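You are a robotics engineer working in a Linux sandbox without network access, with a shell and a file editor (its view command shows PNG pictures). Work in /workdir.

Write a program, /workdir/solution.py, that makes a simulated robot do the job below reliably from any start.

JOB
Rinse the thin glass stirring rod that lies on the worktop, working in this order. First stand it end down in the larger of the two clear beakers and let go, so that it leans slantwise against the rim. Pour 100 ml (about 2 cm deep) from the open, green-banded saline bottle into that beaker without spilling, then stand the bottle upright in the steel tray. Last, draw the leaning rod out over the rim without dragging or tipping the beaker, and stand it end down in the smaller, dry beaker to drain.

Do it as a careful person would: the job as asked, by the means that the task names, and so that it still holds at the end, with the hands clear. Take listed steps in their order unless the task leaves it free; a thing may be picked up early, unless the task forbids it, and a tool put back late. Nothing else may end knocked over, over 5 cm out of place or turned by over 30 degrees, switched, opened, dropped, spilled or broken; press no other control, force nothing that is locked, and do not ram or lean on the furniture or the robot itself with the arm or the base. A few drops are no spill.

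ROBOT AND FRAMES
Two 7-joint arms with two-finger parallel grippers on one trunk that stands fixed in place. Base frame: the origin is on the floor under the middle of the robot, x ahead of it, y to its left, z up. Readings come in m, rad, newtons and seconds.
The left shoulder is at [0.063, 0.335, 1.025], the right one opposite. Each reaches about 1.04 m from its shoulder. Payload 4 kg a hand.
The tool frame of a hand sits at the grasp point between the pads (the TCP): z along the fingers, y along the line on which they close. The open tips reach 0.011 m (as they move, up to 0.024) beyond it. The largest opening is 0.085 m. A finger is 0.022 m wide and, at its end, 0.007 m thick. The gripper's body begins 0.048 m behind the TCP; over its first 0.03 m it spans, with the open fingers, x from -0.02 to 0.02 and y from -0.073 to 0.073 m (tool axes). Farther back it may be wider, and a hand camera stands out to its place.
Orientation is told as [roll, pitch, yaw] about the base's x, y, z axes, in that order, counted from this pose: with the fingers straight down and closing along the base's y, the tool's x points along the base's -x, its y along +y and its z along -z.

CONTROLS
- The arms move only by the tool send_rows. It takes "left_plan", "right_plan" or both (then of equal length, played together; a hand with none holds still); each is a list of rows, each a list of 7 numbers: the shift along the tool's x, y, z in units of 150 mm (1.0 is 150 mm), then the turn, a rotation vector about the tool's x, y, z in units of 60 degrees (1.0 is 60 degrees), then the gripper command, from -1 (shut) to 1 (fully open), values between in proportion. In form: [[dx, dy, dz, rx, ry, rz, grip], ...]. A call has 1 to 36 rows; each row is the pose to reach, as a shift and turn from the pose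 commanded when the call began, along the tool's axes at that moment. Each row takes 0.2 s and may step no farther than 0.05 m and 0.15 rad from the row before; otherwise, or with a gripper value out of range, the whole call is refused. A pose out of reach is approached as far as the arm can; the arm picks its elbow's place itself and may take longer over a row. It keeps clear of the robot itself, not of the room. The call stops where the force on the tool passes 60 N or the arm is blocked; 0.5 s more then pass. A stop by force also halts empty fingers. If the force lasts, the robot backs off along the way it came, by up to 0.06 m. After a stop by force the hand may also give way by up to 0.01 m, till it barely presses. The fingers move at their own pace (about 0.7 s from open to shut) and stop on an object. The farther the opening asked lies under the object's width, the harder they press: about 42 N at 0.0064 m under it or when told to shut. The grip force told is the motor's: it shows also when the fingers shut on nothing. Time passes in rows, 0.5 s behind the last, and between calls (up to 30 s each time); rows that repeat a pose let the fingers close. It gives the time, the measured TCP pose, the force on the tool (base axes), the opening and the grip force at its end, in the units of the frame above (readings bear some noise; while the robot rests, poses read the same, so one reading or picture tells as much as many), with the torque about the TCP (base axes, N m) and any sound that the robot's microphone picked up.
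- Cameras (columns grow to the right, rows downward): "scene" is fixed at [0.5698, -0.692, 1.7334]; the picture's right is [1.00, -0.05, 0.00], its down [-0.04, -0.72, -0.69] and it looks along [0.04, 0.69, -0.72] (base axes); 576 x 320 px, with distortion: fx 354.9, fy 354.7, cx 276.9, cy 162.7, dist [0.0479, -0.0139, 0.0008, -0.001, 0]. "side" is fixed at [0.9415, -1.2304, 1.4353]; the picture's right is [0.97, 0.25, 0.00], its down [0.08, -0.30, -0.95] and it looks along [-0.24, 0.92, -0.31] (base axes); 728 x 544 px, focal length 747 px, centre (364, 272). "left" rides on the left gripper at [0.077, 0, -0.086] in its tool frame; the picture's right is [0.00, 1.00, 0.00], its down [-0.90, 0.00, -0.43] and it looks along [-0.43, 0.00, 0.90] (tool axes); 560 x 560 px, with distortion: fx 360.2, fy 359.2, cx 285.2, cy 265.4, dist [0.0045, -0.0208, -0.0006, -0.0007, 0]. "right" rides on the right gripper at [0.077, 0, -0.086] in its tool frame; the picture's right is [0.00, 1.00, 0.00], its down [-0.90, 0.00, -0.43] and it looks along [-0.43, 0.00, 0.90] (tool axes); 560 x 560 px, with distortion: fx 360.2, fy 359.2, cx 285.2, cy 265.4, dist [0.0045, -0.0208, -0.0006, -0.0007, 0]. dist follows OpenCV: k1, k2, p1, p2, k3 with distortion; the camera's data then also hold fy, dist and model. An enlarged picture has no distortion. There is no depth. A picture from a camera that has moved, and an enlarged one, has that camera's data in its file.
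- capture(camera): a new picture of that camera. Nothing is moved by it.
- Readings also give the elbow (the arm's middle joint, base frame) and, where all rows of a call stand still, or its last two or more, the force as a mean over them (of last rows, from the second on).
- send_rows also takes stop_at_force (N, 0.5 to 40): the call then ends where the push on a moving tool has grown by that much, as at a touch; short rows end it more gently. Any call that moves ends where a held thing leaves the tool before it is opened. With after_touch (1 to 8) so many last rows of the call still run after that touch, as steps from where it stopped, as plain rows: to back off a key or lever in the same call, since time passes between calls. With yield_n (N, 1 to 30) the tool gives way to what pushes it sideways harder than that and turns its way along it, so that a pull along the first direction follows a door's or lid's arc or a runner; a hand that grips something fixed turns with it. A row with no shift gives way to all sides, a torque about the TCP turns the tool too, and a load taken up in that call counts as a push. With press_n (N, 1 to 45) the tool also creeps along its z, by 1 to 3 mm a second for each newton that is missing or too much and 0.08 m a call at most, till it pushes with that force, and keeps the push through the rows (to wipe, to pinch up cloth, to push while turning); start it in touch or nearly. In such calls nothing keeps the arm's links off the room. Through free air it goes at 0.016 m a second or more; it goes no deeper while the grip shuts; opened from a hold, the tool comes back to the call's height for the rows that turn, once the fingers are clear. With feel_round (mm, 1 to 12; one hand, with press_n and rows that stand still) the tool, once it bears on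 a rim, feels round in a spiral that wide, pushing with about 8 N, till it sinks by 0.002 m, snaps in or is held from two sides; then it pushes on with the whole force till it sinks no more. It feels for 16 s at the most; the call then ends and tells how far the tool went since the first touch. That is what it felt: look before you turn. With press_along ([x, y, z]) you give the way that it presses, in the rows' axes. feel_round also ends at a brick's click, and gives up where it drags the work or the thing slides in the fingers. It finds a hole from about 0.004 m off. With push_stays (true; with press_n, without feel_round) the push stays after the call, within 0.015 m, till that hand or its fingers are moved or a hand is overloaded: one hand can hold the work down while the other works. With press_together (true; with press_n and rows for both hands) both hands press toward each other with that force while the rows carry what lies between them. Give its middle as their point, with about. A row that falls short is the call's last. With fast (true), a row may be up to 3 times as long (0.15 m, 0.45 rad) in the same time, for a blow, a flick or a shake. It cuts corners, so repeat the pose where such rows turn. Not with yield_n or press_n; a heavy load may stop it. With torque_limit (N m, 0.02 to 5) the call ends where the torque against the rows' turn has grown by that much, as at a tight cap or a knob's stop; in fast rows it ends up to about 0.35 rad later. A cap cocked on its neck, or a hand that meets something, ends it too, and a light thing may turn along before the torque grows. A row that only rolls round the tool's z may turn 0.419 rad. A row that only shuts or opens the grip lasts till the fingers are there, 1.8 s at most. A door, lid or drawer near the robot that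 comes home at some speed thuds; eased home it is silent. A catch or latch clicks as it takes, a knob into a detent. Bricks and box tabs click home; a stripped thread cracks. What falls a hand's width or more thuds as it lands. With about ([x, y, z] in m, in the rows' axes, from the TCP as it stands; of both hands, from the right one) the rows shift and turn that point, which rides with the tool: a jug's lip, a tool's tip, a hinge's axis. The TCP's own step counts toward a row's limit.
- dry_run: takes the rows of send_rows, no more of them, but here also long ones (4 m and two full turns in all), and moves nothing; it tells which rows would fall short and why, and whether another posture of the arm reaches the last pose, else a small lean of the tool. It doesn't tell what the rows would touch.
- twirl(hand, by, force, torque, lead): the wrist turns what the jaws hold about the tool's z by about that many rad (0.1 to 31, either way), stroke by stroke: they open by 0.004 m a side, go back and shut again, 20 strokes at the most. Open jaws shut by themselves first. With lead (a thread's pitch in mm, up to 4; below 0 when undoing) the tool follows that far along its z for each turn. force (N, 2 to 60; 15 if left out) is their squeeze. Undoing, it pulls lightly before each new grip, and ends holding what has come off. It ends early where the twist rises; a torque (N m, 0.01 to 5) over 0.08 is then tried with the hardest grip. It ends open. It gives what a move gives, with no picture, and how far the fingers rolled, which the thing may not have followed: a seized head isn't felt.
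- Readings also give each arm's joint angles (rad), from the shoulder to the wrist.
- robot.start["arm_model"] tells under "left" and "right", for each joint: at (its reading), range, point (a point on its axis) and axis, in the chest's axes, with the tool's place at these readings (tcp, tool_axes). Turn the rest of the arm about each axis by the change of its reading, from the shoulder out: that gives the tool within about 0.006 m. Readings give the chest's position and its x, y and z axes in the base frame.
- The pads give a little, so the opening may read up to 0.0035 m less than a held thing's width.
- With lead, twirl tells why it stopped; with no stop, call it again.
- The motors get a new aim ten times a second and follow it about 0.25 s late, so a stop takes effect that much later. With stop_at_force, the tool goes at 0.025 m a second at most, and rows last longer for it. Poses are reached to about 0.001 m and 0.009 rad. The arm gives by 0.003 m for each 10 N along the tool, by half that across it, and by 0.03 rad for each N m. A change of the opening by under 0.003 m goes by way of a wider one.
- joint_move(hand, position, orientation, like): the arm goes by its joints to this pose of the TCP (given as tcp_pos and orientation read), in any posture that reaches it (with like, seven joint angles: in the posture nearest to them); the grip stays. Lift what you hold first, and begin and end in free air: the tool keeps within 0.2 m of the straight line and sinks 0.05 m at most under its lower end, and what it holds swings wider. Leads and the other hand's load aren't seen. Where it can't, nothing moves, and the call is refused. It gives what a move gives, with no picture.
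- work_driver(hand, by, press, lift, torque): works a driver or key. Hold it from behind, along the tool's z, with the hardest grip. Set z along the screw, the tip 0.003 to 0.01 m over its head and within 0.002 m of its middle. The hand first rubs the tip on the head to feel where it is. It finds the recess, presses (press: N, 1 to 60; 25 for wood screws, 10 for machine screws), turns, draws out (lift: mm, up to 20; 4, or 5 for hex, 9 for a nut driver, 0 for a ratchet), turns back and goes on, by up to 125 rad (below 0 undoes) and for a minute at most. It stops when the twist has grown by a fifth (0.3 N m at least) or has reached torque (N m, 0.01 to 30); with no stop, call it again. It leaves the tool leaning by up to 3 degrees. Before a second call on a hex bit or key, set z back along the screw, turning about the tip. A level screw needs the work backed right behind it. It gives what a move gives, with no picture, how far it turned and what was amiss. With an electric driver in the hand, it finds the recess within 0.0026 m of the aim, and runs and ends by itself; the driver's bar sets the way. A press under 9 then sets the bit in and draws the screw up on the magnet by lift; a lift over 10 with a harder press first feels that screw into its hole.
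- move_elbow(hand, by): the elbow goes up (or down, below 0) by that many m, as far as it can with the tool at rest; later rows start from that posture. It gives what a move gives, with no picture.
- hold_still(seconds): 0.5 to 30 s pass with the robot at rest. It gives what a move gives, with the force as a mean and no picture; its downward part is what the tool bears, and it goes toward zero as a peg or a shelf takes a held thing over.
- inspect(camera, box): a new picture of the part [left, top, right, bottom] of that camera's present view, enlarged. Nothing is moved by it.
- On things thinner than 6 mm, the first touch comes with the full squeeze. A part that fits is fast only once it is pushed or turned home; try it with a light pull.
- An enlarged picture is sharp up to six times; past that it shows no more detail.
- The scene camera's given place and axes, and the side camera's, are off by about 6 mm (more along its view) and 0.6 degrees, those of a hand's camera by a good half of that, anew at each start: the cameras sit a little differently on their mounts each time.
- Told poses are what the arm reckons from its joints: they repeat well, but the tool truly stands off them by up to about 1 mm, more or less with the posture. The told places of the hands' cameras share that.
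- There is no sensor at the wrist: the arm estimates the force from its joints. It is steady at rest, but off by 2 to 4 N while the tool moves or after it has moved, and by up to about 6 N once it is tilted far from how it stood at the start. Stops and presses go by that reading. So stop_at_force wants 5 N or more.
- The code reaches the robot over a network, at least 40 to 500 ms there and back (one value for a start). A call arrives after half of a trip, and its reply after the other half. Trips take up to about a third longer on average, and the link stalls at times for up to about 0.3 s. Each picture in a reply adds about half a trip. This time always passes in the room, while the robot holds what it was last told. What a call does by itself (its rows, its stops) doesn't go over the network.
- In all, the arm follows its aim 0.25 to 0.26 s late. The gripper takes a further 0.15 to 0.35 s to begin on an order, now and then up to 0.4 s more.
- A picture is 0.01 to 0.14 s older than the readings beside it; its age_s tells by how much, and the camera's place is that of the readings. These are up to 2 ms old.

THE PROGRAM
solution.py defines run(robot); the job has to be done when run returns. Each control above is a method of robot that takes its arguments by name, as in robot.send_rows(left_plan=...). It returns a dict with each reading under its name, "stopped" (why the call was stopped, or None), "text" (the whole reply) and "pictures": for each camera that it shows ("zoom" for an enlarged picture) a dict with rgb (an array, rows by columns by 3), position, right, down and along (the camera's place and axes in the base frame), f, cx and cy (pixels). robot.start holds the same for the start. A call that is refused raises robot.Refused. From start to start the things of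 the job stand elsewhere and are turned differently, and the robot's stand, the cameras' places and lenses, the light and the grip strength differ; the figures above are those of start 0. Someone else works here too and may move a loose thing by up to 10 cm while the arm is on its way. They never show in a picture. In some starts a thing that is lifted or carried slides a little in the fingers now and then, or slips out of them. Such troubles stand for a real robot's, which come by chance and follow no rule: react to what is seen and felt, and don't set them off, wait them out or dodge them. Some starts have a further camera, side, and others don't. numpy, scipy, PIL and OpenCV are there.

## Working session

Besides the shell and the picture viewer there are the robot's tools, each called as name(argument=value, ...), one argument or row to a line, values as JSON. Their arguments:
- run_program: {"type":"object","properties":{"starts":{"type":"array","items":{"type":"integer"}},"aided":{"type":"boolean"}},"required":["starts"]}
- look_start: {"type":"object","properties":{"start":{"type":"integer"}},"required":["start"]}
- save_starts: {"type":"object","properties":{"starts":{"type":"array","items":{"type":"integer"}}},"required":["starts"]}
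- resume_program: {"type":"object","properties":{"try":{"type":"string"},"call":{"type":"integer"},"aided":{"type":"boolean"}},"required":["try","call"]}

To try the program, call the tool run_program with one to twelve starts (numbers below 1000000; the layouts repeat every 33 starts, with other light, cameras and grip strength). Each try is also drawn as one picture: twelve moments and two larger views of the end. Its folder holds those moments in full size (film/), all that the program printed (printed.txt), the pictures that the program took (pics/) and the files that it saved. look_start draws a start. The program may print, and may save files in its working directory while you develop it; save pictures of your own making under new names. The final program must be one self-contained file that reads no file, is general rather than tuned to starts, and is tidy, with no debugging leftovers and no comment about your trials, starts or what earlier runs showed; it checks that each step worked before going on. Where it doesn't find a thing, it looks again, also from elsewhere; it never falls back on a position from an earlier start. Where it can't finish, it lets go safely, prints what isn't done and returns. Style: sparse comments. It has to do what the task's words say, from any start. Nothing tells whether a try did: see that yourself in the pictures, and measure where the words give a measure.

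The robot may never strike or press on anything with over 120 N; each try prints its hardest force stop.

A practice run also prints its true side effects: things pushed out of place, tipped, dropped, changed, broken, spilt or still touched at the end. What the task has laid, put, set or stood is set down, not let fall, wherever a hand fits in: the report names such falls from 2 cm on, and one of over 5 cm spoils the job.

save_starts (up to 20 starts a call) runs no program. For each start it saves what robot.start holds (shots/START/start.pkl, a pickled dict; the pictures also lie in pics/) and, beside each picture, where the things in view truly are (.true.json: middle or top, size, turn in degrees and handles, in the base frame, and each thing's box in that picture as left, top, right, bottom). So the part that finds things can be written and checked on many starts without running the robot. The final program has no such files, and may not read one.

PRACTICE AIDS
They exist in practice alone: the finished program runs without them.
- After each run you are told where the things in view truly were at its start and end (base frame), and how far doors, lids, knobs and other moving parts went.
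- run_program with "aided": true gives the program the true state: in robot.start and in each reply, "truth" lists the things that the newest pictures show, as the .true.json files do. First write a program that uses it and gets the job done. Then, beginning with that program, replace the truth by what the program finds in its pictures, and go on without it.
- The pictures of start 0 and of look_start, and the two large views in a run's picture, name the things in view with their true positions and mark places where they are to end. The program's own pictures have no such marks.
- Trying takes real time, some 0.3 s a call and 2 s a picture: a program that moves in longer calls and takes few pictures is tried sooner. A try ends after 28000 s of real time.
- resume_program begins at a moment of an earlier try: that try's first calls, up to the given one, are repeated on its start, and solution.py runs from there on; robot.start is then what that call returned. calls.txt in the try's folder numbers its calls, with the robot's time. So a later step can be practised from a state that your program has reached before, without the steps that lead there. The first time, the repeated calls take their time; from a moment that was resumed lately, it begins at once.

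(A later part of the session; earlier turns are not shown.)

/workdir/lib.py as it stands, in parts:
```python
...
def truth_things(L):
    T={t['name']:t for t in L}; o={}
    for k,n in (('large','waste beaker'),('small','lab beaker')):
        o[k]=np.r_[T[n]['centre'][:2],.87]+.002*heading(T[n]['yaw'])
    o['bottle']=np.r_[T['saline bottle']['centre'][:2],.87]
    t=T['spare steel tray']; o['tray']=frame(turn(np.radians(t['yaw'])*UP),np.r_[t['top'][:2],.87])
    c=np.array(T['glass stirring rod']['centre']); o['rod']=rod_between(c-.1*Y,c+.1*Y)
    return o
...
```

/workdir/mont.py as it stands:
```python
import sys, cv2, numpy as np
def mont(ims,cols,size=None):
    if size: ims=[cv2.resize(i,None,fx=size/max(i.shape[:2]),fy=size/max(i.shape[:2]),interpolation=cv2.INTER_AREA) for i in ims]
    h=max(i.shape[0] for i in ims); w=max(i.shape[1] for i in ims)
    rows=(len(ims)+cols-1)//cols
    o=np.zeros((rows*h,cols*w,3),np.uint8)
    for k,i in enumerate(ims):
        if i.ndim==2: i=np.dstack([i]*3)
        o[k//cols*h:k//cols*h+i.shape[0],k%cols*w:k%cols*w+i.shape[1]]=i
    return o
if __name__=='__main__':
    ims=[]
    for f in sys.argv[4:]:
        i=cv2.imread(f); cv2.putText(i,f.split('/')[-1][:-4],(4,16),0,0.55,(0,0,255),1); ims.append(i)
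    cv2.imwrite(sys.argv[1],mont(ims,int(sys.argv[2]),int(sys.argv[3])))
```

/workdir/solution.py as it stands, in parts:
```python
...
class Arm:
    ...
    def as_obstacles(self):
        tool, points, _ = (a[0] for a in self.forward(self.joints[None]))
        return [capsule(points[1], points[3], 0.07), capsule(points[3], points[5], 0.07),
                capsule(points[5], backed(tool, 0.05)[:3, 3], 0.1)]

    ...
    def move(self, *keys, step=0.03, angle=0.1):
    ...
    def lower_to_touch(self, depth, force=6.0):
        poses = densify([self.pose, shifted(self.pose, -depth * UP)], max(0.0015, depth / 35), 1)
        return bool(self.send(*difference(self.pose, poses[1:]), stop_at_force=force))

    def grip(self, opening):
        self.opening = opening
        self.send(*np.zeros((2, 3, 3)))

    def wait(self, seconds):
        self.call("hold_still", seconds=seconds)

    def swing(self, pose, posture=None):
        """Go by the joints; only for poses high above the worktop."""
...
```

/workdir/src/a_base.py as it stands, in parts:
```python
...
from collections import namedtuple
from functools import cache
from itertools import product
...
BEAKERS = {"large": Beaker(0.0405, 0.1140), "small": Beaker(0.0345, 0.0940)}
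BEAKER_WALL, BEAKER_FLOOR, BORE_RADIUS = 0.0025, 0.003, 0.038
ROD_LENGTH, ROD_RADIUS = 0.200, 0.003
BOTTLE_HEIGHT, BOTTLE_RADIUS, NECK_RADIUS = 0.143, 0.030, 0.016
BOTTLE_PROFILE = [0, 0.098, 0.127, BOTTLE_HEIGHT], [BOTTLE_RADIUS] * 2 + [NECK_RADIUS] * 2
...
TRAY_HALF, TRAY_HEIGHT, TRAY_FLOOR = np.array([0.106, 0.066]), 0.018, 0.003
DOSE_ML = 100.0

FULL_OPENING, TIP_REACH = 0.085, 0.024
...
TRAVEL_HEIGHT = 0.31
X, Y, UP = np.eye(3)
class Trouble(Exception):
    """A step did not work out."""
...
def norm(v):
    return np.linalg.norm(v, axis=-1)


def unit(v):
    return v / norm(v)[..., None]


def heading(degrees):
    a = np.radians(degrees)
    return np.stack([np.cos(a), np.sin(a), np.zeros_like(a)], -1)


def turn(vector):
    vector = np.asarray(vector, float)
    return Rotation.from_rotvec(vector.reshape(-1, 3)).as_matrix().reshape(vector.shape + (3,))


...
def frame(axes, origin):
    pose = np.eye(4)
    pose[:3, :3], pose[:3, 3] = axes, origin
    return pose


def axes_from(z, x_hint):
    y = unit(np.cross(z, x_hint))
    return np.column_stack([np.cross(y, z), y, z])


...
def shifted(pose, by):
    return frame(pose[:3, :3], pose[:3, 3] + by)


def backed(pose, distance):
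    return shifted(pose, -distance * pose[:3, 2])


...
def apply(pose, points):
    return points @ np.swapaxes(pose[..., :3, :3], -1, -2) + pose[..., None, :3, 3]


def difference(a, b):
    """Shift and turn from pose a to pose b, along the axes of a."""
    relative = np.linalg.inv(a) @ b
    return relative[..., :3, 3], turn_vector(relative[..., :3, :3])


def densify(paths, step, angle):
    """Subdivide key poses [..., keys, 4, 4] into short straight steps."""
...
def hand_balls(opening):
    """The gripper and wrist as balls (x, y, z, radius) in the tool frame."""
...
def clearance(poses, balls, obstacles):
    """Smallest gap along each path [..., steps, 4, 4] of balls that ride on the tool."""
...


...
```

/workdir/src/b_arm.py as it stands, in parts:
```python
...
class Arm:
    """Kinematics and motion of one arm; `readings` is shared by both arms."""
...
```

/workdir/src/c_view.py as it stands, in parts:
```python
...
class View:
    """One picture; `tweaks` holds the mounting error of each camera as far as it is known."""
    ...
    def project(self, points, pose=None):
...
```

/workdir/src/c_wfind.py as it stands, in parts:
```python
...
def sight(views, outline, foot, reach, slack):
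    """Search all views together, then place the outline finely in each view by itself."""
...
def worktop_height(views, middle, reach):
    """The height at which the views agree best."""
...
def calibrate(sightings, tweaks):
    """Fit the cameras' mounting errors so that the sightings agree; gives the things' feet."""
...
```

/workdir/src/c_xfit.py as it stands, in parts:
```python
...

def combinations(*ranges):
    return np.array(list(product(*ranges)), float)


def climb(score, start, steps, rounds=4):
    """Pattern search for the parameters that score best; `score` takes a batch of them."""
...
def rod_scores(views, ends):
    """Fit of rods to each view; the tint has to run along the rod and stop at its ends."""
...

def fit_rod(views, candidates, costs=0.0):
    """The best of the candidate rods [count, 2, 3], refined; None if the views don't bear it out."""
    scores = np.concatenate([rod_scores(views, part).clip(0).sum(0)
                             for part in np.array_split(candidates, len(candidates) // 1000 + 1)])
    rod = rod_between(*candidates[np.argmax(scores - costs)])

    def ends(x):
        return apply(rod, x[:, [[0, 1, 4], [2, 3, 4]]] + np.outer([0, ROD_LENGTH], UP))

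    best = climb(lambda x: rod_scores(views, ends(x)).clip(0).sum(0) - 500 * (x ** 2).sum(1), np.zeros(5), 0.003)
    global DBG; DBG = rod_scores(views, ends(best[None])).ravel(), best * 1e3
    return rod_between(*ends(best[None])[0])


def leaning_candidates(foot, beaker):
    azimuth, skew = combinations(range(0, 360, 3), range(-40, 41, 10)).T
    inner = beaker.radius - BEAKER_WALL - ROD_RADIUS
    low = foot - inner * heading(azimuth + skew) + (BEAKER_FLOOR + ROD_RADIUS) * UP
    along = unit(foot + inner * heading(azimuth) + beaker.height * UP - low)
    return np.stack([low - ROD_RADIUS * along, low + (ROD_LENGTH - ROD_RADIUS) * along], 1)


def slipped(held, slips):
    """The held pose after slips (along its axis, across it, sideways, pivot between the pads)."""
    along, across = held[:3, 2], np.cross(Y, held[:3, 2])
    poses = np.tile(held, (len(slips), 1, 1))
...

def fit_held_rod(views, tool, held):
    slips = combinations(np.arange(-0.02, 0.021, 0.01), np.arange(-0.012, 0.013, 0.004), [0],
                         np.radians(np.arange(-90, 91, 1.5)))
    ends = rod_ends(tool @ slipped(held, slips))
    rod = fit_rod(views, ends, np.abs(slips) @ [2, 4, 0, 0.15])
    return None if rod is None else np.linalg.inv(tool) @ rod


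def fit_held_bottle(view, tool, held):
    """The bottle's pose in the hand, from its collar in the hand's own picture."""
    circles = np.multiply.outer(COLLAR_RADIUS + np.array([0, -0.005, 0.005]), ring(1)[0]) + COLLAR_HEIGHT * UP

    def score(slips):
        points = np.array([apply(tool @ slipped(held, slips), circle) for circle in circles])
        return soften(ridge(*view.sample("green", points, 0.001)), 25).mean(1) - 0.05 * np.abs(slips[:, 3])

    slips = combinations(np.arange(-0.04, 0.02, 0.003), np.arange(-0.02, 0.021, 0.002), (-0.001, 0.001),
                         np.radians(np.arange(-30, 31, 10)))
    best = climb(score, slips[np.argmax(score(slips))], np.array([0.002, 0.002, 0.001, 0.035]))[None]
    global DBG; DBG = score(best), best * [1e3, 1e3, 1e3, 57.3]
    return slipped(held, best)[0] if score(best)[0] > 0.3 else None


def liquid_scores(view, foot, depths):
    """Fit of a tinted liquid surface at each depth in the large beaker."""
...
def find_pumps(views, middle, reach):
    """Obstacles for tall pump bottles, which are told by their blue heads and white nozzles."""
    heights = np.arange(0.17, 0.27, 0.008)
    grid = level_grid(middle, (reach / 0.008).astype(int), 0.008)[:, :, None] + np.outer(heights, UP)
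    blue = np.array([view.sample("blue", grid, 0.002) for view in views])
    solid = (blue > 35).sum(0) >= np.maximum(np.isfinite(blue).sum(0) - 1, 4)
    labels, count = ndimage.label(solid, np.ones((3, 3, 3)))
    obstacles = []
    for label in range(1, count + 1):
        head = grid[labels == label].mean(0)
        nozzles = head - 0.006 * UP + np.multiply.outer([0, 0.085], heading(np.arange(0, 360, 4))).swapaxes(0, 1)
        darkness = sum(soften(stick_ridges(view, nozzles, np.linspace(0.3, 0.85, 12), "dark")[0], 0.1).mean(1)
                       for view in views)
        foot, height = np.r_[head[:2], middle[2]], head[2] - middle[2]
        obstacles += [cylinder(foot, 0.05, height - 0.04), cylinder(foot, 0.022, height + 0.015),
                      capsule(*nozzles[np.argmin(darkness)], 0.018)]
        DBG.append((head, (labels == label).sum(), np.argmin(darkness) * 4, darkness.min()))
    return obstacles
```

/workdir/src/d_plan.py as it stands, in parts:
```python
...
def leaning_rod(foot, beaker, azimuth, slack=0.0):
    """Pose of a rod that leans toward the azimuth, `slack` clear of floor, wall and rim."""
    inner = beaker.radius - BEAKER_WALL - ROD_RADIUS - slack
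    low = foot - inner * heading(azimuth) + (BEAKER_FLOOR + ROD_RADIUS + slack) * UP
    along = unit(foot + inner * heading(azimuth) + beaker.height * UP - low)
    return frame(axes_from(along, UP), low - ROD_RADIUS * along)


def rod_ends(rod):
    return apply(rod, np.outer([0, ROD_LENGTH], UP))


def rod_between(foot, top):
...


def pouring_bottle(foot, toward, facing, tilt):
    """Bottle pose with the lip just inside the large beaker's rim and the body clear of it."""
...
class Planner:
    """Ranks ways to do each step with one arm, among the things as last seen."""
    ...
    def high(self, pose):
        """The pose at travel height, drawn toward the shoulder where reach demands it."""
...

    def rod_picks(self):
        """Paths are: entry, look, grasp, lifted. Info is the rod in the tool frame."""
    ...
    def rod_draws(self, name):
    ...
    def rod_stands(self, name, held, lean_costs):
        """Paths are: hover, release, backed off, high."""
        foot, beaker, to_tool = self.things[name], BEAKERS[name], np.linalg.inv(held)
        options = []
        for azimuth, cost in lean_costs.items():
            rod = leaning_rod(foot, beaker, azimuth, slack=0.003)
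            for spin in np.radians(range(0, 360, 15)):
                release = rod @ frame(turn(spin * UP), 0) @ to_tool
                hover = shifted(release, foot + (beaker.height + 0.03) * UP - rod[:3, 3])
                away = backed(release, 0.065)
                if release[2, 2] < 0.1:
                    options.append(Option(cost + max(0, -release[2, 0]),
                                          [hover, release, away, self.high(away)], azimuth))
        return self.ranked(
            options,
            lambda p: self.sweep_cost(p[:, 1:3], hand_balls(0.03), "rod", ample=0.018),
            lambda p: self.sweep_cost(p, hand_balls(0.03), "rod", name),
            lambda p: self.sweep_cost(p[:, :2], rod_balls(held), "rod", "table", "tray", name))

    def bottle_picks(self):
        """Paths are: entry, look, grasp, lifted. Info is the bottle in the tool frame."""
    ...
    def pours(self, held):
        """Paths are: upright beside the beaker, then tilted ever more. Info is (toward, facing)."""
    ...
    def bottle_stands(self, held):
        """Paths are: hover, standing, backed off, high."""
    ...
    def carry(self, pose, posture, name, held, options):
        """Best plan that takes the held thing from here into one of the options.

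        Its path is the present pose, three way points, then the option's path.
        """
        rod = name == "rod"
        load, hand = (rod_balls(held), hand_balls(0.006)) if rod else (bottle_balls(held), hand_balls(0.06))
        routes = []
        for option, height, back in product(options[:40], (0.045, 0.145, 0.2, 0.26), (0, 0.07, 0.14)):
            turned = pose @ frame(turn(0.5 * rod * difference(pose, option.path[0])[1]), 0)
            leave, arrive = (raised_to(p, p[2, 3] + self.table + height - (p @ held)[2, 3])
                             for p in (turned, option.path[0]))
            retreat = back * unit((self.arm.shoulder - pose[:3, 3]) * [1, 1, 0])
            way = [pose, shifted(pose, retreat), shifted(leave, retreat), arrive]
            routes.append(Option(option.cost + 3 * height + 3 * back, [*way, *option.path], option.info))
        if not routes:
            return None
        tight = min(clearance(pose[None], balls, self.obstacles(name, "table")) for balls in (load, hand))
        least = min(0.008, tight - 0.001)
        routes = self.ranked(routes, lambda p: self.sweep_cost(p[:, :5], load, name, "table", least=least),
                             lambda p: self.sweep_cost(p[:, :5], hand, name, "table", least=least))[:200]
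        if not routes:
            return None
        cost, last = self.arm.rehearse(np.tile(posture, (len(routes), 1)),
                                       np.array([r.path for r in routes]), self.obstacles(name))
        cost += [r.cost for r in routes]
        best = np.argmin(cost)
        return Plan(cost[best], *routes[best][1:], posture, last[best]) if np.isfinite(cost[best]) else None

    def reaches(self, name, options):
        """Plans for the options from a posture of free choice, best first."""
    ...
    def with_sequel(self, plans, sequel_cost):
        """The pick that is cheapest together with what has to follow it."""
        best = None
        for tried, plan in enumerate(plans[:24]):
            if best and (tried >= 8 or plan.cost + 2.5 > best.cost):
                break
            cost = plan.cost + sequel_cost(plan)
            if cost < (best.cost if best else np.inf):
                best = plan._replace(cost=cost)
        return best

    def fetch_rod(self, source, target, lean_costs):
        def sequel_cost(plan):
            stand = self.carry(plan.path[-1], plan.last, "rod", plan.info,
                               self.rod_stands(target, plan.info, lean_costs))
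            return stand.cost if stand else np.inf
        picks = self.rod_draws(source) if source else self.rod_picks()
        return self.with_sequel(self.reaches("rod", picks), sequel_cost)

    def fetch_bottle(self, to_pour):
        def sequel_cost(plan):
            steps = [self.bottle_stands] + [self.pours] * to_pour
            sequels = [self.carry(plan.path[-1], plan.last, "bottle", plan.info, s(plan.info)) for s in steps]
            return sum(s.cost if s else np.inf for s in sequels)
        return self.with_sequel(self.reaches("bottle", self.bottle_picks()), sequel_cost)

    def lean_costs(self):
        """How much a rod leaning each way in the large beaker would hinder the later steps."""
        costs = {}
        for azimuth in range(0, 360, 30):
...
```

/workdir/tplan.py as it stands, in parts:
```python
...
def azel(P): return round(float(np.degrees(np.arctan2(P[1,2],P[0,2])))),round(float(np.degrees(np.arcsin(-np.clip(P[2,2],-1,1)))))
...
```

View /workdir/v/a.png

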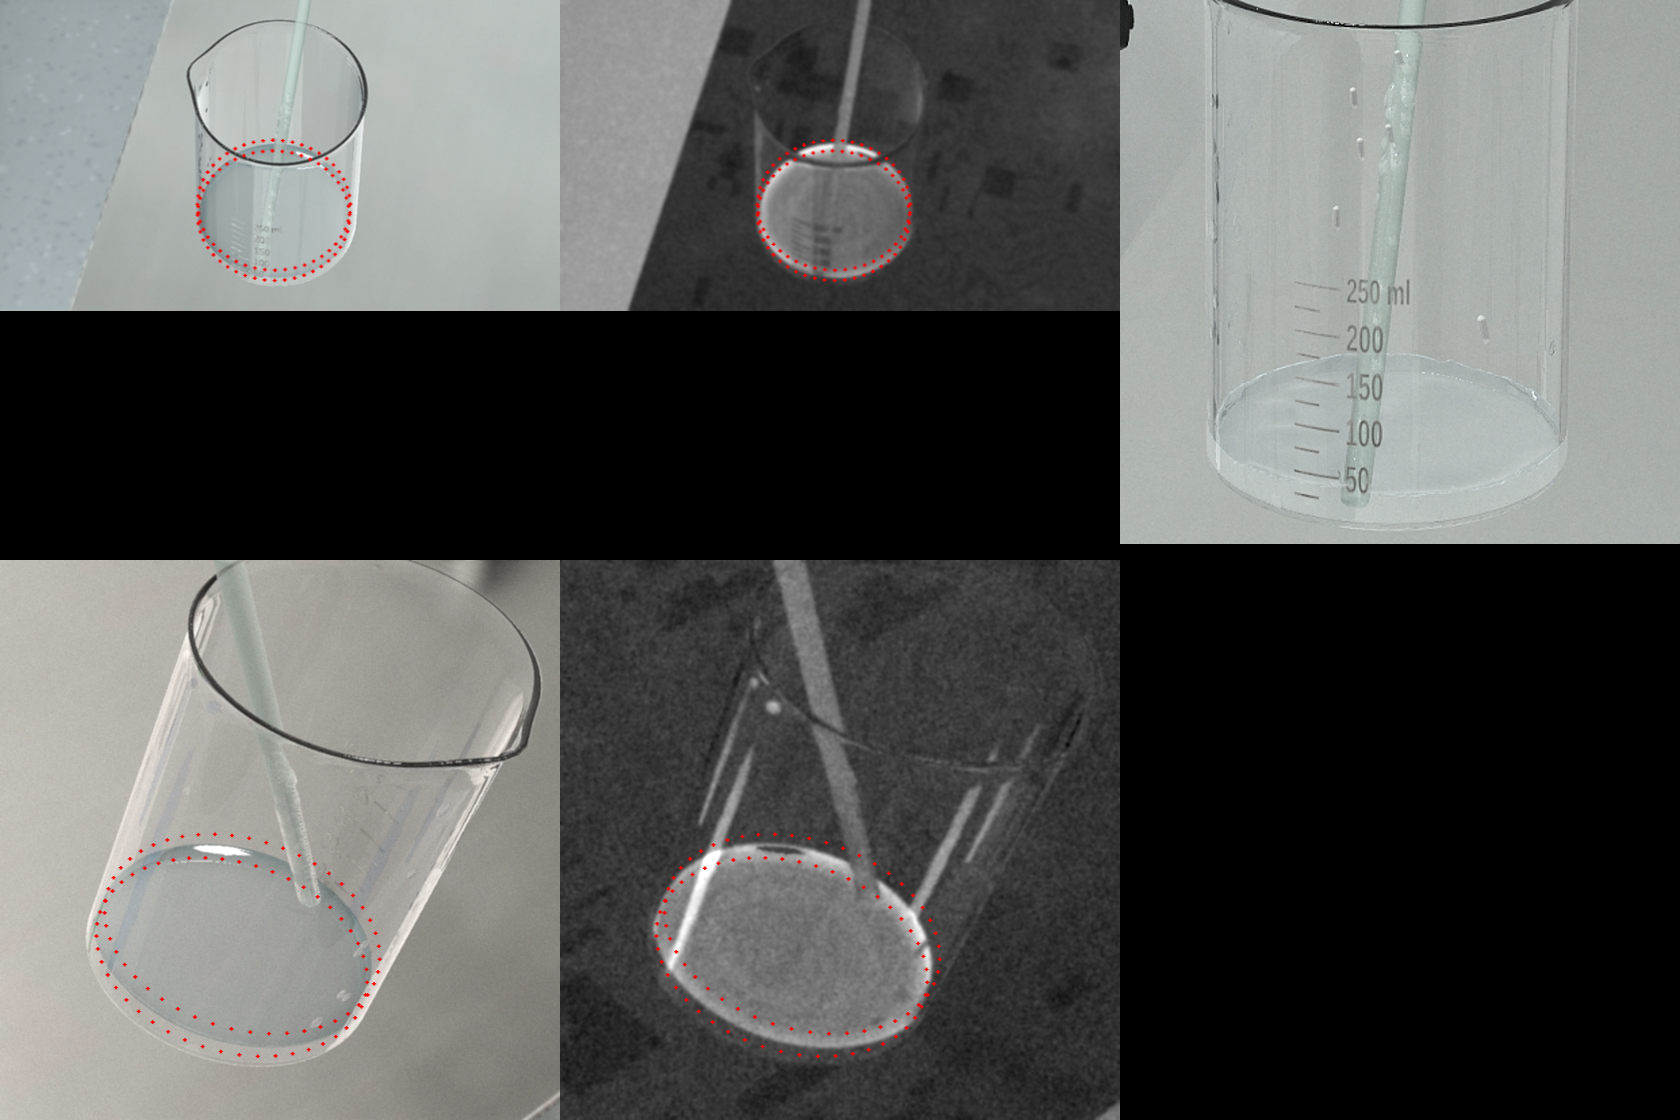

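```bash
cd /workdir && sed -i 's/^BEAKER_WALL, BEAKER_FLOOR, BORE_RADIUS = .*/BEAKER_WALL, BEAKER_FLOOR, BORE_RADIUS = 0.0025, 0.0015, 0.0385/' src/a_base.py && python - <<'EOF'
s=open('src/d_plan.py').read()
a=s.index('    def fetch_rod('); b=s.index('    def fetch_bottle(')
s=s[:a]+'''    def fetch_rod(self, source, target, lean_costs):
        known = {}

        def stands(held):
            key = tuple(np.round(rod_ends(held), 3).ravel())
            if key not in known:
                known[key] = self.rod_stands(target, held, lean_costs)
            return known[key]

        def sequel_cost(plan):
            stand = self.carry(plan.path[-1], plan.last, "rod", plan.info, stands(plan.info))
            return stand.cost if stand else np.inf

        picks = [pick for pick in (self.rod_draws(source) if source else self.rod_picks()) if stands(pick.info)]
        picks.sort(key=lambda pick: pick.cost + stands(pick.info)[0].cost)
        return self.with_sequel(self.reaches("rod", picks), sequel_cost)

'''+s[b:]
s=s.replace('''        routes = []
        for option, height''','''        efforts = [norm(np.array(difference(pose, option.path[0]))) @ [2, 0.5] for option in options]
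        options = sorted((o._replace(cost=o.cost + effort + min(8 * effort, 1.5))
                          for o, effort in zip(options, efforts)), key=lambda option: option.cost)
        routes = []
        for option, height''')
open('src/d_plan.py','w').write(s)
EOF
cat > t.py <<'EOF'
from lib import *
import tplan
for s in range(0,33,3):
    st=pickle.load(open(f'shots/{s}/start.pkl','rb')); print(s,np.array(st['pictures']['scene']['position']),st['left_tcp_pos'],st['right_tcp_pos'])
s=26
st=pickle.load(open(f'shots/{s}/start.pkl','rb'))
th=tplan.truth_things(sum((json.load(open(f))['things'] for f in glob.glob(f'shots/{s}/pics/*.true.json')),[]))
print(th)
for h in ('right','left'):
    arm=Arm(None,h,st); P=Planner(arm,th,.87)
    p=P.bottle_picks(); print(h,[(round(o.cost,1),tplan.azel(o.path[2])) for o in p][:12]); r=P.reaches('bottle',p); print(len(r))
    if r: 
        a=r[0]; print(len(P.pours(a.info)),len(P.bottle_stands(a.info)),[P.carry(a.path[-1],a.last,'bottle',a.info,f(a.info)) is None for f in (P.pours,P.bottle_stands)])
print(json.load(open(glob.glob(f'shots/{s}/pics/*scene.true.json')[0])))
EOF
python t.py
```

```text
0 [ 0.57 -0.69  1.73] [0.3517, 0.1324, 1.1953] [0.3204, -0.1959, 1.1962]
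3 [ 0.52 -0.74  1.59] [0.3466, 0.146, 1.2263] [0.3536, -0.1291, 1.2205]
6 [ 0.7  -0.8   1.52] [0.3485, 0.143, 1.1967] [0.3559, -0.1219, 1.1961]
9 [ 0.81 -0.65  1.78] [0.3635, 0.0981, 1.2246] [0.3232, -0.1932, 1.1961]
12 [ 0.67 -0.56  1.75] [0.3335, 0.1742, 1.196] [0.3348, -0.1699, 1.1967]
15 [ 0.94 -0.43  1.69] [0.3427, 0.155, 1.1962] [0.3448, -0.1498, 1.216]
18 [ 0.75 -0.51  1.78] [0.3448, 0.1503, 1.1959] [0.3399, -0.1615, 1.1962]
21 [0.68 0.59 1.62] [0.3489, 0.1403, 1.1953] [0.3306, -0.1793, 1.196]
24 [ 0.74 -0.83  1.59] [0.3601, 0.1094, 1.2319] [0.3792, -0.2605, 1.1959]
27 [ 0.88 -0.47  1.79] [0.3601, 0.1087, 1.1959] [0.3308, -0.1798, 1.1959]
30 [0.72 0.61 1.51] [0.3568, 0.1202, 1.1959] [0.3331, -0.1752, 1.196]
{'large': array([0.59, 0.12, 0.87]), 'small': array([0.82, 0.18, 0.87]), 'bottle': array([0.64, 0.23, 0.87]), 'tray': array([[ 0.  ,  1.  ,  0.  ,  0.85],
       [-1.  ,  0.  ,  0.  , -0.17],
       [ 0.  ,  0.  ,  1.  ,  0.87],
       [ 0.  ,  0.  ,  0.  ,  1.  ]]), 'rod': array([[ 1.  ,  0.  ,  0.  ,  0.65],
       [-0.  ,  0.  ,  1.  , -0.23],
       [ 0.  , -1.  ,  0.  ,  0.87],
       [ 0.  ,  0.  ,  0.  ,  1.  ]]), 'clutter': [<function cylinder.<locals>.<lambda> at 0x7f306dffd300>, <function cylinder.<locals>.<lambda> at 0x7f306e0b5580>, <function capsule.<locals>.distance at 0x7f306e0b54e0>, <function cylinder.<locals>.<lambda> at 0x7f306e0b5440>, <function cylinder.<locals>.<lambda> at 0x7f306e0b53a0>, <function cylinder.<locals>.<lambda> at 0x7f306e0b5300>, <function truth_things.<locals>.<lambda> at 0x7f306e0b5260>]}
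right []
0
left [(np.float64(0.1), (-70, 18)), (np.float64(0.1), (-60, 18)), (np.float64(0.3), (-50, 18)), (np.float64(0.3), (-60, 28)), (np.float64(0.4), (-70, 28)), (np.float64(0.4), (-70, 8)), (np.float64(0.4), (-60, 8)), (np.float64(0.5), (-40, 18)), (np.float64(0.5), (-50, 28)), (np.float64(0.6), (-50, 8)), (np.float64(0.6), (-60, 38)), (np.float64(0.7), (-40, 28))]
51
58 36 [False, False]
{'time_s': 0.0, 'things': [{'name': 'glass stirring rod', 'centre': [0.65, -0.13, 0.873], 'size': [0.006, 0.006, 0.2], 'yaw': 180.0, 'tilt': 90, 'foot_top_z': [0.87, 0.876], 'box': [293, 202, 304, 266]}, {'name': 'waste beaker', 'centre': [0.588, 0.117, 0.927], 'size': [0.087, 0.083, 0.115], 'yaw': 15.0, 'tilt': 0, 'foot_top_z': [0.87, 0.985], 'box': [276, 130, 305, 172]}, {'name': 'saline bottle', 'centre': [0.64, 0.227, 0.941], 'size': [0.06, 0.06, 0.143], 'yaw': -46.0, 'tilt': 0, 'foot_top_z': [0.87, 1.013], 'box': [301, 107, 319, 146]}, {'name': 'spare steel tray', 'top': [0.85, -0.172, 0.873], 'size': [0.198, 0.118], 'yaw': -90.0}, {'name': 'lab beaker', 'centre': [0.815, 0.18, 0.917], 'size': [0.075, 0.071, 0.095], 'yaw': -25.0, 'tilt': 0, 'foot_top_z': [0.87, 0.965], 'box': [349, 129, 376, 164]}]}
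```

```bash
cd /workdir && python - <<'EOF'
s=open('src/c_xfit.py').read()
a=s.index('def fit_rod('); b=s.index('def leaning_candidates(')
s=s[:a]+'''def fit_rod(views, candidates, costs=0.0):
    """The best of the candidate rods [count, 2, 3], refined, and its score in each view."""
    scores = np.concatenate([rod_scores(views, part).clip(0.1).sum(0)
                             for part in np.array_split(candidates, len(candidates) // 1000 + 1)])
    rod = rod_between(*candidates[np.argmax(scores - costs)])

    def ends(x):
        return apply(rod, x[:, [[0, 1, 4], [2, 3, 4]]] + np.outer([0, ROD_LENGTH], UP))

    best = ends(climb(lambda x: rod_scores(views, ends(x)).clip(0.1).sum(0) - 1000 * (x ** 2).sum(1),
                      np.zeros(5), 0.003)[None])
    return rod_between(*best[0]), rod_scores(views, best)[:, 0]


def lying_candidates(sighting):
    """Rods that look like the sighting: flat on the worktop, or propped up on something low."""
    slides, *rises = combinations(np.arange(-0.03, 0.031, 0.003), *[(0, 0.02, 0.035)] * 2).T
    rises = np.transpose(rises)[..., None]
    along = np.add.outer(slides, [-ROD_LENGTH / 2, ROD_LENGTH / 2])[..., None]
    ends = sighting.place + ROD_RADIUS * UP + along * heading(sighting.yaw)
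    rays = sighting.view.pose[:3, 3] - ends
    return ends + rises * rays / rays[..., 2:], 0.1 * rises.any((1, 2))


'''+s[b:]
s=s.replace('''    rod = fit_rod(views, ends, np.abs(slips) @ [2, 4, 0, 0.15])
    return None if rod is None else np.linalg.inv(tool) @ rod
''','''    rod, scores = fit_rod(views, ends, np.abs(slips) @ [2, 4, 0, 0.15])
    from_aside = [abs(unit(view.pose[:3, 3] - tool[:3, 3]) @ tool[:3, 1]) > 0.3 for view in views]
    return np.linalg.inv(tool) @ rod if (scores * from_aside).max() > ROD_SEEN else None
''').replace('def fit_held_rod(views, tool, held):\n','def fit_held_rod(views, tool, held):\n    """The rod\'s pose in the hand; a pivot between the pads shows only from the side."""\n')
s=s.replace("    global DBG; DBG = score(best), best * [1e3, 1e3, 1e3, 57.3]\n","").replace("        DBG.append((head, (labels == label).sum(), np.argmin(darkness) * 4, darkness.min()))\n","")
s=s.replace('def combinations(','ROD_SEEN = 0.26\n\n\ndef combinations(')
open('src/c_xfit.py','w').write(s)
s=open('src/d_plan.py').read()
s=s.replace('plan.cost + 2.5 >','plan.cost + 4.5 >').replace('slack=0.003','slack=0.003').replace('(BEAKER_FLOOR + ROD_RADIUS + slack)','(BEAKER_FLOOR + ROD_RADIUS + 2 * slack)')
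open('src/d_plan.py','w').write(s)
EOF
cat > src/e_bench.py <<'EOF'

# ---------------------------------------------------------------- keeping track of the worktop

AREA_MIDDLE, AREA_REACH = np.array([0.76, 0.0]), np.array([0.32, 0.52])
STATIONS = [((0.54, 0.0, 1.38), 35), ((0.58, 0.36, 1.32), -35), ((0.42, 0.2, 1.33), 0)]
PERCH = (0.44, 0.44, 1.5), 0
CUBE = combinations(*[(-1, 1)] * 3)


def place_of(thing):
    return thing[:3, 3] if thing.ndim == 2 else thing


def consensus(sightings):
    weights = [(s.score * unit(s.view.pose[:3, 3] - s.place)[2]) ** 4 for s in sightings]
    return np.average([s.place for s in sightings], 0, weights), np.average([s.yaw for s in sightings], 0, weights)


class Bench:
    """Where the things are. One arm works while the other watches from a perch."""

    def __init__(self, robot):
        readings = dict(robot.start)
        self.worker, self.watcher = Arm(robot, "right", readings), Arm(robot, "left", readings)
        self.tweaks = {camera: np.zeros(6) for camera in ("left", "right", "scene")}
        self.lenses = {camera: View(camera, readings["pictures"][camera], self.tweaks) for camera in self.tweaks}
        self.mounts = {arm.name: np.linalg.inv(arm.pose) @ self.lenses[arm.name].told
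                       for arm in (self.worker, self.watcher)}
        self.things, self.table = {}, None

    def take(self, camera, points=None):
        """A new picture, enlarged on the points if there are any."""
        if points is not None:
            lens = self.lenses[camera]
            poses = {arm.name: arm.pose @ self.mounts[arm.name] for arm in (self.worker, self.watcher)}
            pixels = np.clip(lens.project(points, poses.get(camera)), 0, lens.size).astype(int)
            extent = np.ptp(pixels, axis=0)
            if extent.min() > 30 and (extent / lens.size).max() < 0.85:
                box = np.r_[pixels.min(0), pixels.max(0)].tolist()
                reply = self.worker.call("inspect", camera=camera, box=box)
                return View(camera, reply["pictures"]["zoom"], self.tweaks)
        return View(camera, self.worker.call("capture", camera=camera)["pictures"][camera], self.tweaks)

    def station_pose(self, arm, station, target=None):
        place, roll = np.multiply(station[0], [1, arm.side, 1]), np.radians(station[1]) * arm.side
        along = unit((np.array([0.72, 0.06 * arm.side, 0.85]) if target is None else target) - place)
        camera = frame(axes_from(along, np.cross(along, UP)) @ turn(roll * UP), place)
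        return camera @ np.linalg.inv(self.mounts[arm.name])

    def perch(self, arm):
        arm.swing(self.station_pose(arm, PERCH))

    def survey(self, attempt):
        """Look from several stations, calibrate the cameras and find everything."""
        views = []
        if attempt:
            self.perch(self.worker)
        for arm in (self.watcher, self.worker):
            target = np.array([0.75, 0.2 * arm.side * (-1) ** attempt, 0.85]) if attempt else None
            for station in STATIONS:
                arm.swing(self.station_pose(arm, station, target))
                views.append(self.take(arm.name))
            if arm is self.watcher:
                self.perch(arm)
                views += [self.take(arm.name), self.take("scene")]
        hand_views = [view for view in views if view.camera != "scene"]
        middle = np.r_[AREA_MIDDLE, worktop_height(hand_views, AREA_MIDDLE, AREA_REACH)]

        def search(name, slack):
            sightings = [s for s in sight(views, OUTLINES[name], middle, AREA_REACH, slack) if s.score > 0.45]
            if len(sightings) < 3:
                raise Trouble(f"the {TITLES[name]} was not found")
            return sightings

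        feet = calibrate({name: search(name, 0.012) for name in (*BEAKERS, "bottle", "rod")}, self.tweaks)
        self.table = middle[2] = feet.pop("rod")[2]
        self.things.update(feet)
        self.record("tray", search("tray", 0.004))
        farthest = max(place_of(self.things[name])[0] for name in (*feet, "tray"))
        self.things["clutter"] = find_pumps(views, middle, AREA_REACH)
        self.things["clutter"].append(lambda p: max(farthest + 0.08, 0.97) - p[..., 0])
        if not self.spot_rod(views, ["worktop"]):
            raise Trouble("the rod was not found")

    def record(self, name, sightings):
        place, yaw = consensus(sightings)
        self.things[name] = frame(turn(np.radians(yaw) * UP), place) if name == "tray" else place

    def refresh(self, views):
        """Follow whatever has been moved; gives the names of the things seen."""
        seen = set()
        for name in [name for name in (*BEAKERS, "bottle", "tray") if name in self.things]:
            old = place_of(self.things[name])
            leeway, faint = (0.012, 0.4) if name == "tray" else (0.003, 0.3)
            here, best = ([s for s in sight(views, OUTLINES[name], old, reach, 0.003) if s.score > faint]
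                          for reach in (0.002, 0.13))
            support, rival = (sum(s.score ** 2 for s in sightings) for sightings in (here, best))
            if rival > 0.35 and rival > 1.3 * support:
                here = best
            if here:
                seen.add(name)
                if here is best or norm(consensus(here)[0] - old) > leeway:
                    self.record(name, here)
        return seen

    def looks(self, points):
        """Pictures of the points, again and again, with the watcher at ever other stations."""
        try:
            for station in [None] + STATIONS[::-1]:
                if station:
                    pose = self.station_pose(self.watcher, station, points.mean(0))
                    way = densify([self.watcher.pose, pose], 0.03, 0.25)
                    if clearance(way, hand_balls(FULL_OPENING), self.worker.as_obstacles()) < 0.06:
                        continue
                    self.watcher.swing(pose)
                yield [self.take(self.worker.name), self.take(self.watcher.name, points), self.take("scene", points)]
        finally:
            self.perch(self.watcher)

    def look(self, points, check, failure):
        """Look until the check makes something of the pictures; gives what it found."""
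        with closing(self.looks(points)) as looks:
            for views in looks:
                found = check(views)
                if found is not None and found is not False:
                    return found
        raise Trouble(failure)

    def surroundings(self, *names):
        return np.concatenate([place_of(self.things[name]) + 0.09 * UP + CUBE * [0.13, 0.13, 0.1] for name in names])

    def spot_rod(self, views, places):
        """Find the rod in one of the places (worktop or a beaker's name); gives that place."""
        fits = []
        for place in places:
            if place in BEAKERS:
                rod, scores = fit_rod(views, leaning_candidates(self.things[place], BEAKERS[place]))
            else:
                sightings = sight(views, OUTLINES["rod"], np.r_[AREA_MIDDLE, self.table], AREA_REACH, 0.004)
                rod, scores = fit_rod(views, *lying_candidates(max(sightings, key=lambda s: s.score)))
                ends = rod_ends(rod)
                if ends[:, 2].max() < self.table + 0.01:
                    rod = rod_between(*np.c_[ends[:, :2], [self.table + ROD_RADIUS] * 2])
            fits.append(((scores - 0.1).clip(0).sum() + 0.1, place, rod))
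        score, place, rod = max(fits, key=lambda fit: fit[0])
        if score < ROD_SEEN + 0.06:
            return None
        self.things["rod"] = rod
        return place

    def volume(self, views):
        """Millilitres in the large beaker, from the liquid's surface and the rim in the same views."""
        depths = np.arange(0, 0.055, 0.0002)
        rims = sight(views, OUTLINES["large"], self.things["large"], 0.002, 0.003)
        scores = [liquid_scores(s.view, s.place, depths) for s in rims if s.score > 0.35]
        sharp = [s for s in scores if s.max() > 0.25 and np.ptp(depths[s > 0.8 * s.max()]) < 0.012]
        return depths[np.argmax(sum(sharp))] * np.pi * BORE_RADIUS ** 2 * 1e6 if sharp else None

EOF
cat > src/f_job.py <<'EOF'

# ---------------------------------------------------------------- the job

def kept_ml(tilt):
    """What the bottle can hold at this tilt."""
    z = np.arange(0.002, BOTTLE_HEIGHT, 0.0005)
    radius = np.interp(z, *BOTTLE_PROFILE) - 0.001
    u = np.clip((radius[-1] - (BOTTLE_HEIGHT - z) / np.tan(np.radians(tilt))) / radius, -1, 1)
    return (radius ** 2 * (np.arccos(u) - u * np.sqrt(1 - u ** 2))).sum() * 0.0005 * 1e6


def tilt_keeping(ml):
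    tilts = np.arange(92, 60, -1.0)
    return np.interp(ml, [kept_ml(tilt) for tilt in tilts], tilts)


def near(a, b, distance, angle):
    shift, spin = difference(a, b)
    return norm(shift) < distance and norm(spin) < angle


class Job(Bench):
    def __init__(self, robot):
        super().__init__(robot)
        self.load, self.held = None, None
        self.rod_place = "worktop"
        self.poured, self.contents = 0.0, None

    def planner(self):
        return Planner(self.worker, self.things, self.table, self.watcher.as_obstacles())

    def check_scene(self, *needed):
        """Bring all places up to date; the needed things have to be seen."""
        def check(views):
            seen = self.refresh(views)
            if self.load != "rod" and ("rod" in needed or self.rod_place in BEAKERS):
                place = self.spot_rod(views, [self.rod_place] if self.rod_place else ["worktop", *BEAKERS])
                if place:
                    self.rod_place = place
                    seen.add("rod")
            return seen >= set(needed)
        about = [self.rod_place if name == "rod" and self.rod_place in BEAKERS else name for name in needed]
        points = (self.surroundings(*about) if self.rod_place
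                  else np.r_[AREA_MIDDLE, self.table] + CUBE * [*AREA_REACH, 0.1])
        self.look(points, check, f"the {' or the '.join(TITLES[name] for name in needed)} was not seen")

    def choose_arm(self, make_plan):
        """Plan for both arms; the better one becomes the worker."""
        plan = make_plan(self.planner())
        if plan is None or plan.cost > 10:
            other = make_plan(Planner(self.watcher, self.things, self.table))
            if other and (plan is None or other.cost + 2 < plan.cost):
                self.perch(self.worker)
                self.worker, self.watcher, plan = self.watcher, self.worker, other
        return plan

    def approach(self, name, opening, make_plan):
        """Bring the open hand before the thing, planning anew as long as things are moved meanwhile."""
        for _ in range(4):
            plan = self.choose_arm(make_plan)
            if plan is None:
                raise Trouble(f"no clear way to the {TITLES[name]}")
            arm, before = self.worker, dict(self.things)
            entry, look = plan.path[:2]
            arm.swing(entry, plan.first)
            arm.opening = opening
            for pose in (entry, look):
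                arm.move(pose)
                self.check_scene(name)
                if self.largest_change(before) > 0.015:
                    arm.move(entry)
                    break
            else:
                return plan, before[name]
        raise Trouble(f"the {TITLES[name]} does not stay in place")

    def largest_change(self, before):
        def marks(name, thing):
            return np.sort(rod_ends(thing), 0) if name == "rod" else place_of(thing) / (2 if name == "tray" else 1)
        return max(norm(marks(name, before[name]) - marks(name, self.things[name])).max()
                   for name in TITLES if name in before)

    def take_up(self, name, held, *lift):
        self.load, self.held = name, held
        self.check_grip()
        self.worker.move(*lift, step=0.012)
        self.check_grip()

    def gripping(self):
        width = 2 * (ROD_RADIUS if self.load == "rod" else BOTTLE_RADIUS)
        return 0.87 * width - 0.003 < self.worker.width < width + 0.004

    def check_grip(self):
        if not self.gripping():
            raise Trouble(f"the {TITLES[self.load]} is not in the hand")

    def fetch_rod(self, target, lean_costs):
        source = self.rod_place if self.rod_place in BEAKERS else None
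        plan, planned = self.approach("rod", 0.035 if source else 0.024,
                                      lambda planner: planner.fetch_rod(source, target, lean_costs))
        arm, ends = self.worker, rod_ends(self.things["rod"])
        foot, top = rod_ends(plan.path[2] @ plan.info)
        ends = ends[np.argsort(norm(ends - foot))]
        twist = turn(np.cross(unit(top - foot), unit(ends[1] - ends[0])))
        grasp = frame(twist, ends[1] - twist @ top) @ plan.path[2]
        if source:
            arm.move(backed(grasp, 0.05), grasp, step=0.012)
        else:
            arm.move(shifted(grasp, 0.03 * UP), shifted(grasp, 0.006 * UP), step=0.015)
            if arm.lower_to_touch(0.012):
                arm.move(shifted(arm.pose, 0.0015 * UP))
        held = np.linalg.inv(arm.pose) @ grasp @ plan.info
        arm.grip(0)
        self.take_up("rod", held, shifted(arm.pose, plan.path[3][:3, 3] - plan.path[2][:3, 3]))

    def fetch_bottle(self, to_pour):
        plan, planned = self.approach("bottle", FULL_OPENING, lambda planner: planner.fetch_bottle(to_pour))
        arm = self.worker
        look, grasp, lifted = (shifted(pose, self.things["bottle"] - planned) for pose in plan.path[1:])
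        arm.move(look, grasp, step=0.015)
        arm.grip(2 * BOTTLE_RADIUS - 0.012)
        self.take_up("bottle", plan.info, lifted)
        self.check_load()

    def check_load(self):
        """See how the held thing now sits in the fingers."""
        self.check_grip()
        tool = self.worker.pose
        if self.load == "rod":
            points = (rod_ends(tool @ self.held)[:, None] + 0.05 * CUBE).reshape(-1, 3)
            self.held = self.look(points, lambda views: fit_held_rod(views, tool, self.held),
                                  "the rod was not seen in the hand")
        else:
            held = fit_held_bottle(self.take(self.worker.name), tool, self.held)
            if held is None:
                raise Trouble("the bottle was not seen in the hand")
            self.held = held

    def carry_to(self, target, make_options):
        """Carry the load to the start of the best option, till a last look changes nothing."""
        arm = self.worker
        self.check_scene(target)
        for looked in range(5):
            planner = self.planner()
            plan = planner.carry(arm.pose, arm.joints, self.load, self.held, make_options(planner))
            if plan is None:
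                raise Trouble(f"no clear way to the {TITLES[target]}")
            if looked and near(arm.pose, plan.path[4], 0.025, 0.3):
                arm.move(plan.path[4], step=0.015)
                return plan.path[4:], plan.info
            arm.move(*plan.path[1:5])
            self.check_load()
            self.check_scene(target)
        raise Trouble(f"the {TITLES[target]} does not stay in place")

    def let_go(self, opening, *away):
        self.worker.grip(opening)
        self.load = None
        self.worker.move(away[0], step=0.015)

    def stand_rod(self, name, lean_costs):
        if self.load != "rod":
            self.check_scene("rod")
            if self.rod_place == name:
                return
            self.fetch_rod(name, lean_costs)
        (_, release, away, high), _ = self.carry_to(name, lambda p: p.rod_stands(name, self.held, lean_costs))
        self.worker.move(release, step=0.012)
        self.let_go(0.03, away)
        self.rod_place = name
        self.check_scene("rod")
        self.worker.move(high)

    def lean_rod(self):
        self.stand_rod("large", self.planner().lean_costs())

    def drain_rod(self):
        self.stand_rod("small", {azimuth: 1.5 * max(heading(azimuth)[0], 0) for azimuth in range(0, 360, 20)})

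    def pour(self):
        if self.load != "bottle":
            self.check_scene("bottle")
            self.fetch_bottle(to_pour=True)
        arm = self.worker
        (ready, half, poised, _), direction = self.carry_to("large", lambda p: p.pours(self.held))

        def tilted(*tilts):
            return [pouring_bottle(self.things["large"], *direction, tilt) @ np.linalg.inv(self.held) for tilt in tilts]

        arm.move(half, poised, angle=0.06)
        try:
            for _ in range(4):
                self.check_load()
                keep = self.contents - DOSE_ML if self.contents else BOTTLE_ML - 0.9 * DOSE_ML
                tilt = tilt_keeping(keep)
                arm.move(*tilted(*np.linspace(60, tilt, 4)), step=0.005, angle=0.012)
                arm.wait(5)
                arm.move(*tilted(60), angle=0.05)
                arm.wait(3)
                beaker = self.things["large"] + 0.06 * UP + CUBE * [0.045, 0.045, 0.06]
                self.poured = self.look(beaker, self.volume, "the liquid's level was not seen")
                self.contents = kept_ml(tilt) + self.poured
                print(f"Poured so far: {self.poured:.0f} ml")
                if self.poured > 0.94 * DOSE_ML:
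                    return
            raise Trouble("the bottle gives too little")
        finally:
            if self.gripping():
                arm.move(*tilted(60), half, ready)

    def in_tray(self):
        local = apply(np.linalg.inv(self.things["tray"]), self.things["bottle"][None])[0]
        return (np.abs(local[:2]) < TRAY_HALF - BOTTLE_RADIUS).all()

    def park_bottle(self):
        if self.load != "bottle":
            self.check_scene("bottle")
            if self.in_tray():
                return
            self.fetch_bottle(to_pour=False)
        arm = self.worker
        (hover, standing, away, high), _ = self.carry_to("tray", lambda p: p.bottle_stands(self.held))
        arm.move(shifted(standing, 0.022 * UP), step=0.01)
        if not arm.lower_to_touch(0.035) or arm.pose[2, 3] > standing[2, 3] + 0.009:
            arm.move(hover, step=0.01)
            raise Trouble("the bottle did not meet the tray's floor")
        self.things["bottle"] = np.r_[(arm.pose @ self.held)[:2, 3], self.table + TRAY_FLOOR]
        self.let_go(FULL_OPENING, away)
        self.check_scene("bottle")
        arm.move(high)
        if not self.in_tray():
            raise Trouble("the bottle stands beside the tray")

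    def recover(self):
        """After a mishap: if the hand is empty, open it, withdraw it and forget where its load was."""
        arm = self.worker
        arm.wait(1)
        if self.load and self.gripping():
            return
        if self.load == "bottle":
            self.things["bottle"] = np.r_[arm.pose[:2, 3], self.table]
        if self.load != "bottle":
            self.rod_place = None
        self.load = None
        arm.grip(min(arm.opening + 0.035, FULL_OPENING))
        if self.table and arm.pose[2, 3] < self.table + TRAVEL_HEIGHT - 0.01:
            away = backed(arm.pose, 0.06)
            arm.move(away, self.planner().high(away))


def run(robot):
    job = Job(robot)
    steps = [("find the things", job.survey),
             ("lean the rod in the large beaker", lambda _: job.lean_rod()),
             ("pour the saline", lambda _: job.pour()),
             ("stand the bottle in the tray", lambda _: job.park_bottle()),
             ("stand the rod in the small beaker", lambda _: job.drain_rod())]
    for done, (title, step) in enumerate(steps):
        for attempt in range(4):
            try:
                if attempt:
                    job.recover()
                step(attempt)
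                break
            except Trouble as trouble:
                print(f"Could not {title}: {trouble}")
        else:
            print("Not done: " + "; ".join(title for title, _ in steps[done:]))
            return
    print("Done")
EOF
sed -i 's/^from functools import cache/from contextlib import closing\nfrom functools import cache/; s/^DOSE_ML = 100.0/BOTTLE_ML, DOSE_ML = 250.0, 100.0\nTITLES = {"large": "large beaker", "small": "small beaker", "bottle": "bottle", "tray": "tray", "rod": "rod"}/' src/a_base.py
python - <<'EOF'
s=open('/workdir/src/e_bench.py').read()
s=s.replace('def refresh(self, views):','def refresh(self, views, names):').replace('for name in [name for name in (*BEAKERS, "bottle", "tray") if name in self.things]:','for name in names:')
open('/workdir/src/e_bench.py','w').write(s)
s=open('/workdir/src/f_job.py').read()
s=s.replace('self.refresh(views)','self.refresh(views, [name for name in TITLES if name not in ("rod", self.load)])')
open('/workdir/src/f_job.py','w').write(s)
EOF
cat > src/x_dbg.py <<'EOF'


import pickle, sys, time, traceback
np.set_printoptions(precision=3, suppress=True, linewidth=200)
_run = run
_out = []
def _p(*a): _out.append(' '.join(str(x) for x in a))
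def _ctx():
    f = sys._getframe(); n = []
    while f: n.append(f.f_code.co_name); f = f.f_back
    keep = ('survey','lean_rod','drain_rod','pour','park_bottle','recover','approach','carry_to','check_load','take_up','let_go','give_up','put_down')
    return '.'.join(x for x in n[::-1] if x in keep)
def _wrap(owner, name, show):
    f = owner[name] if isinstance(owner, dict) else getattr(owner, name)
    def g(*a, **k):
        t = time.process_time(); r = f(*a, **k)
        try: s = show(r, *a)
        except Exception as e: s = repr(e)
        if s: _p('     ', name, s, '%.1fs' % (time.process_time() - t))
        return r
    owner.__setitem__(name, g) if isinstance(owner, dict) else setattr(owner, name, g)
class _Robot:
    def __init__(s, r): s.r, s.start, s.Refused, s.log, s.T, s.n, s.rd = r, r.start, r.Refused, [], {}, 0, dict(r.start)
    def __getattr__(s, name):
        def call(**k):
            s.n += 1
            try: r = getattr(s.r, name)(**k)
            except s.r.Refused as e: _p(s.n, name, 'REFUSED', e); raise
            s.rd.update(r); truth = r.pop('truth', None)
            if name in ('capture', 'inspect'):
                c = list(r['pictures'].values())[0]
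                _p(s.n, 'pic', len(s.log), k['camera'], int(c['f']), _ctx())
                s.log.append((_ctx(), k['camera'], c, truth, {a.name: a.pose for a in (_J[0].worker, _J[0].watcher)}, {n: v for n, v in _J[0].things.items() if n != 'clutter'}, dict(_J[0].tweaks), _J[0].held))
            else:
                h = k.get('hand') or ('left' if 'left_plan' in k else 'right' if 'right_plan' in k else _J[0].worker.name)
                _p(s.n, 't%.0f' % r['clock'], name, h, _ctx(), r[h + '_tcp_pos'], 'w', r[h + '_grip_width'], 'F', r[h + '_force'], r['stopped'] or '', [v for q, v in r.items() if 'sound' in q or 'hear' in q] or '')
            for t in truth or []:
                o = s.T.get(t['name']); g = lambda t: np.array(t.get('centre') or t['top'])
                if o is None or norm(g(o) - g(t)) > .0015 or o.get('tilt') != t.get('tilt'):
                    _p('   TRUTH', t['name'], g(t), 'yaw', t['yaw'], 'tilt', t.get('tilt'), t.get('foot_top_z'), 'in tool', apply(np.linalg.inv(_J[0].worker.pose), g(t)[None])[0]); s.T[t['name']] = t
            return r
        return call
_J = []
def run(robot):
    G = globals(); _wrap(Job, '__init__', lambda r, s, *a: _J.append(s))
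    _wrap(G, 'sight', lambda r, v, o, f, reach, sl: '%s %s %s %s' % ([n for n in OUTLINES if OUTLINES[n] is o][0], np.max(reach), np.round([s.score for s in r], 2), max(r, key=lambda s: s.score)[2:]))
    _wrap(G, 'fit_rod', lambda r, *a: '%s mid %s dir %s' % (r[1], rod_ends(r[0]).mean(0), r[0][:3, 2]))
    _wrap(G, 'fit_held_rod', lambda r, v, t, h: '%s -> %s' % (rod_ends(h).ravel(), r is not None and (rod_ends(r).ravel(), rod_ends(r).mean(0))))
    _wrap(G, 'fit_held_bottle', lambda r, v, t, h: 'None' if r is None else 'mid %s diff %s' % (apply(r, .0715 * UP[None])[0], np.ravel(difference(h, r))))
    _wrap(G, 'liquid_scores', lambda r, v, f, d: '%s %.2f at %.4f w %.4f' % (v.camera, r.max(), d[r.argmax()], np.ptp(d[r >= min(.8 * r.max(), r.max())])))
    _wrap(Bench, 'record', lambda r, s, n, *a: 'MOVED %s %s' % (n, place_of(s.things[n])))
    _wrap(Bench, 'survey', lambda r, s, *a: str({n: place_of(v) for n, v in s.things.items() if n != 'clutter'}) + str(len(s.things['clutter'])))
    _wrap(Planner, 'lean_costs', lambda r, *a: str(np.round(list(r.values()), 1)))
    for n in ('fetch_rod', 'fetch_bottle'): _wrap(Planner, n, lambda r, s, *a: s.arm.name + (' None' if r is None else ' %.1f z %s' % (r.cost, r.path[2][:3, 2])))
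    _wrap(Planner, 'carry', lambda r, s, *a: 'carry_to' in _ctx() and ('None %d' % len(a[-1]) if r is None else '%.1f %s z %s' % (r.cost, r.info, r.path[5][:3, 2])))
    import builtins; G['print'] = lambda *a: (_p('PRINT', *a), builtins.print(*a))
    R = _Robot(robot)
    try: _run(R)
    except Exception: print(traceback.format_exc())
    pickle.dump(R.log, open('log.pkl', 'wb')); open('trace.txt', 'w').write('\n'.join(_out) + '\n')
EOF
cat > build.sh <<'EOF'
#!/bin/sh
cd /workdir; cat src/[a-f]_*.py > solution.py; [ "$1" = dbg ] && cat src/x_dbg.py >> solution.py; python -c "import solution" && wc -l solution.py
EOF
chmod +x build.sh; ./build.sh dbg; df -h /workdir | tail -1
```

```text
1393 solution.py
/dev/vda        252G  2.1G   80G   3% /
```

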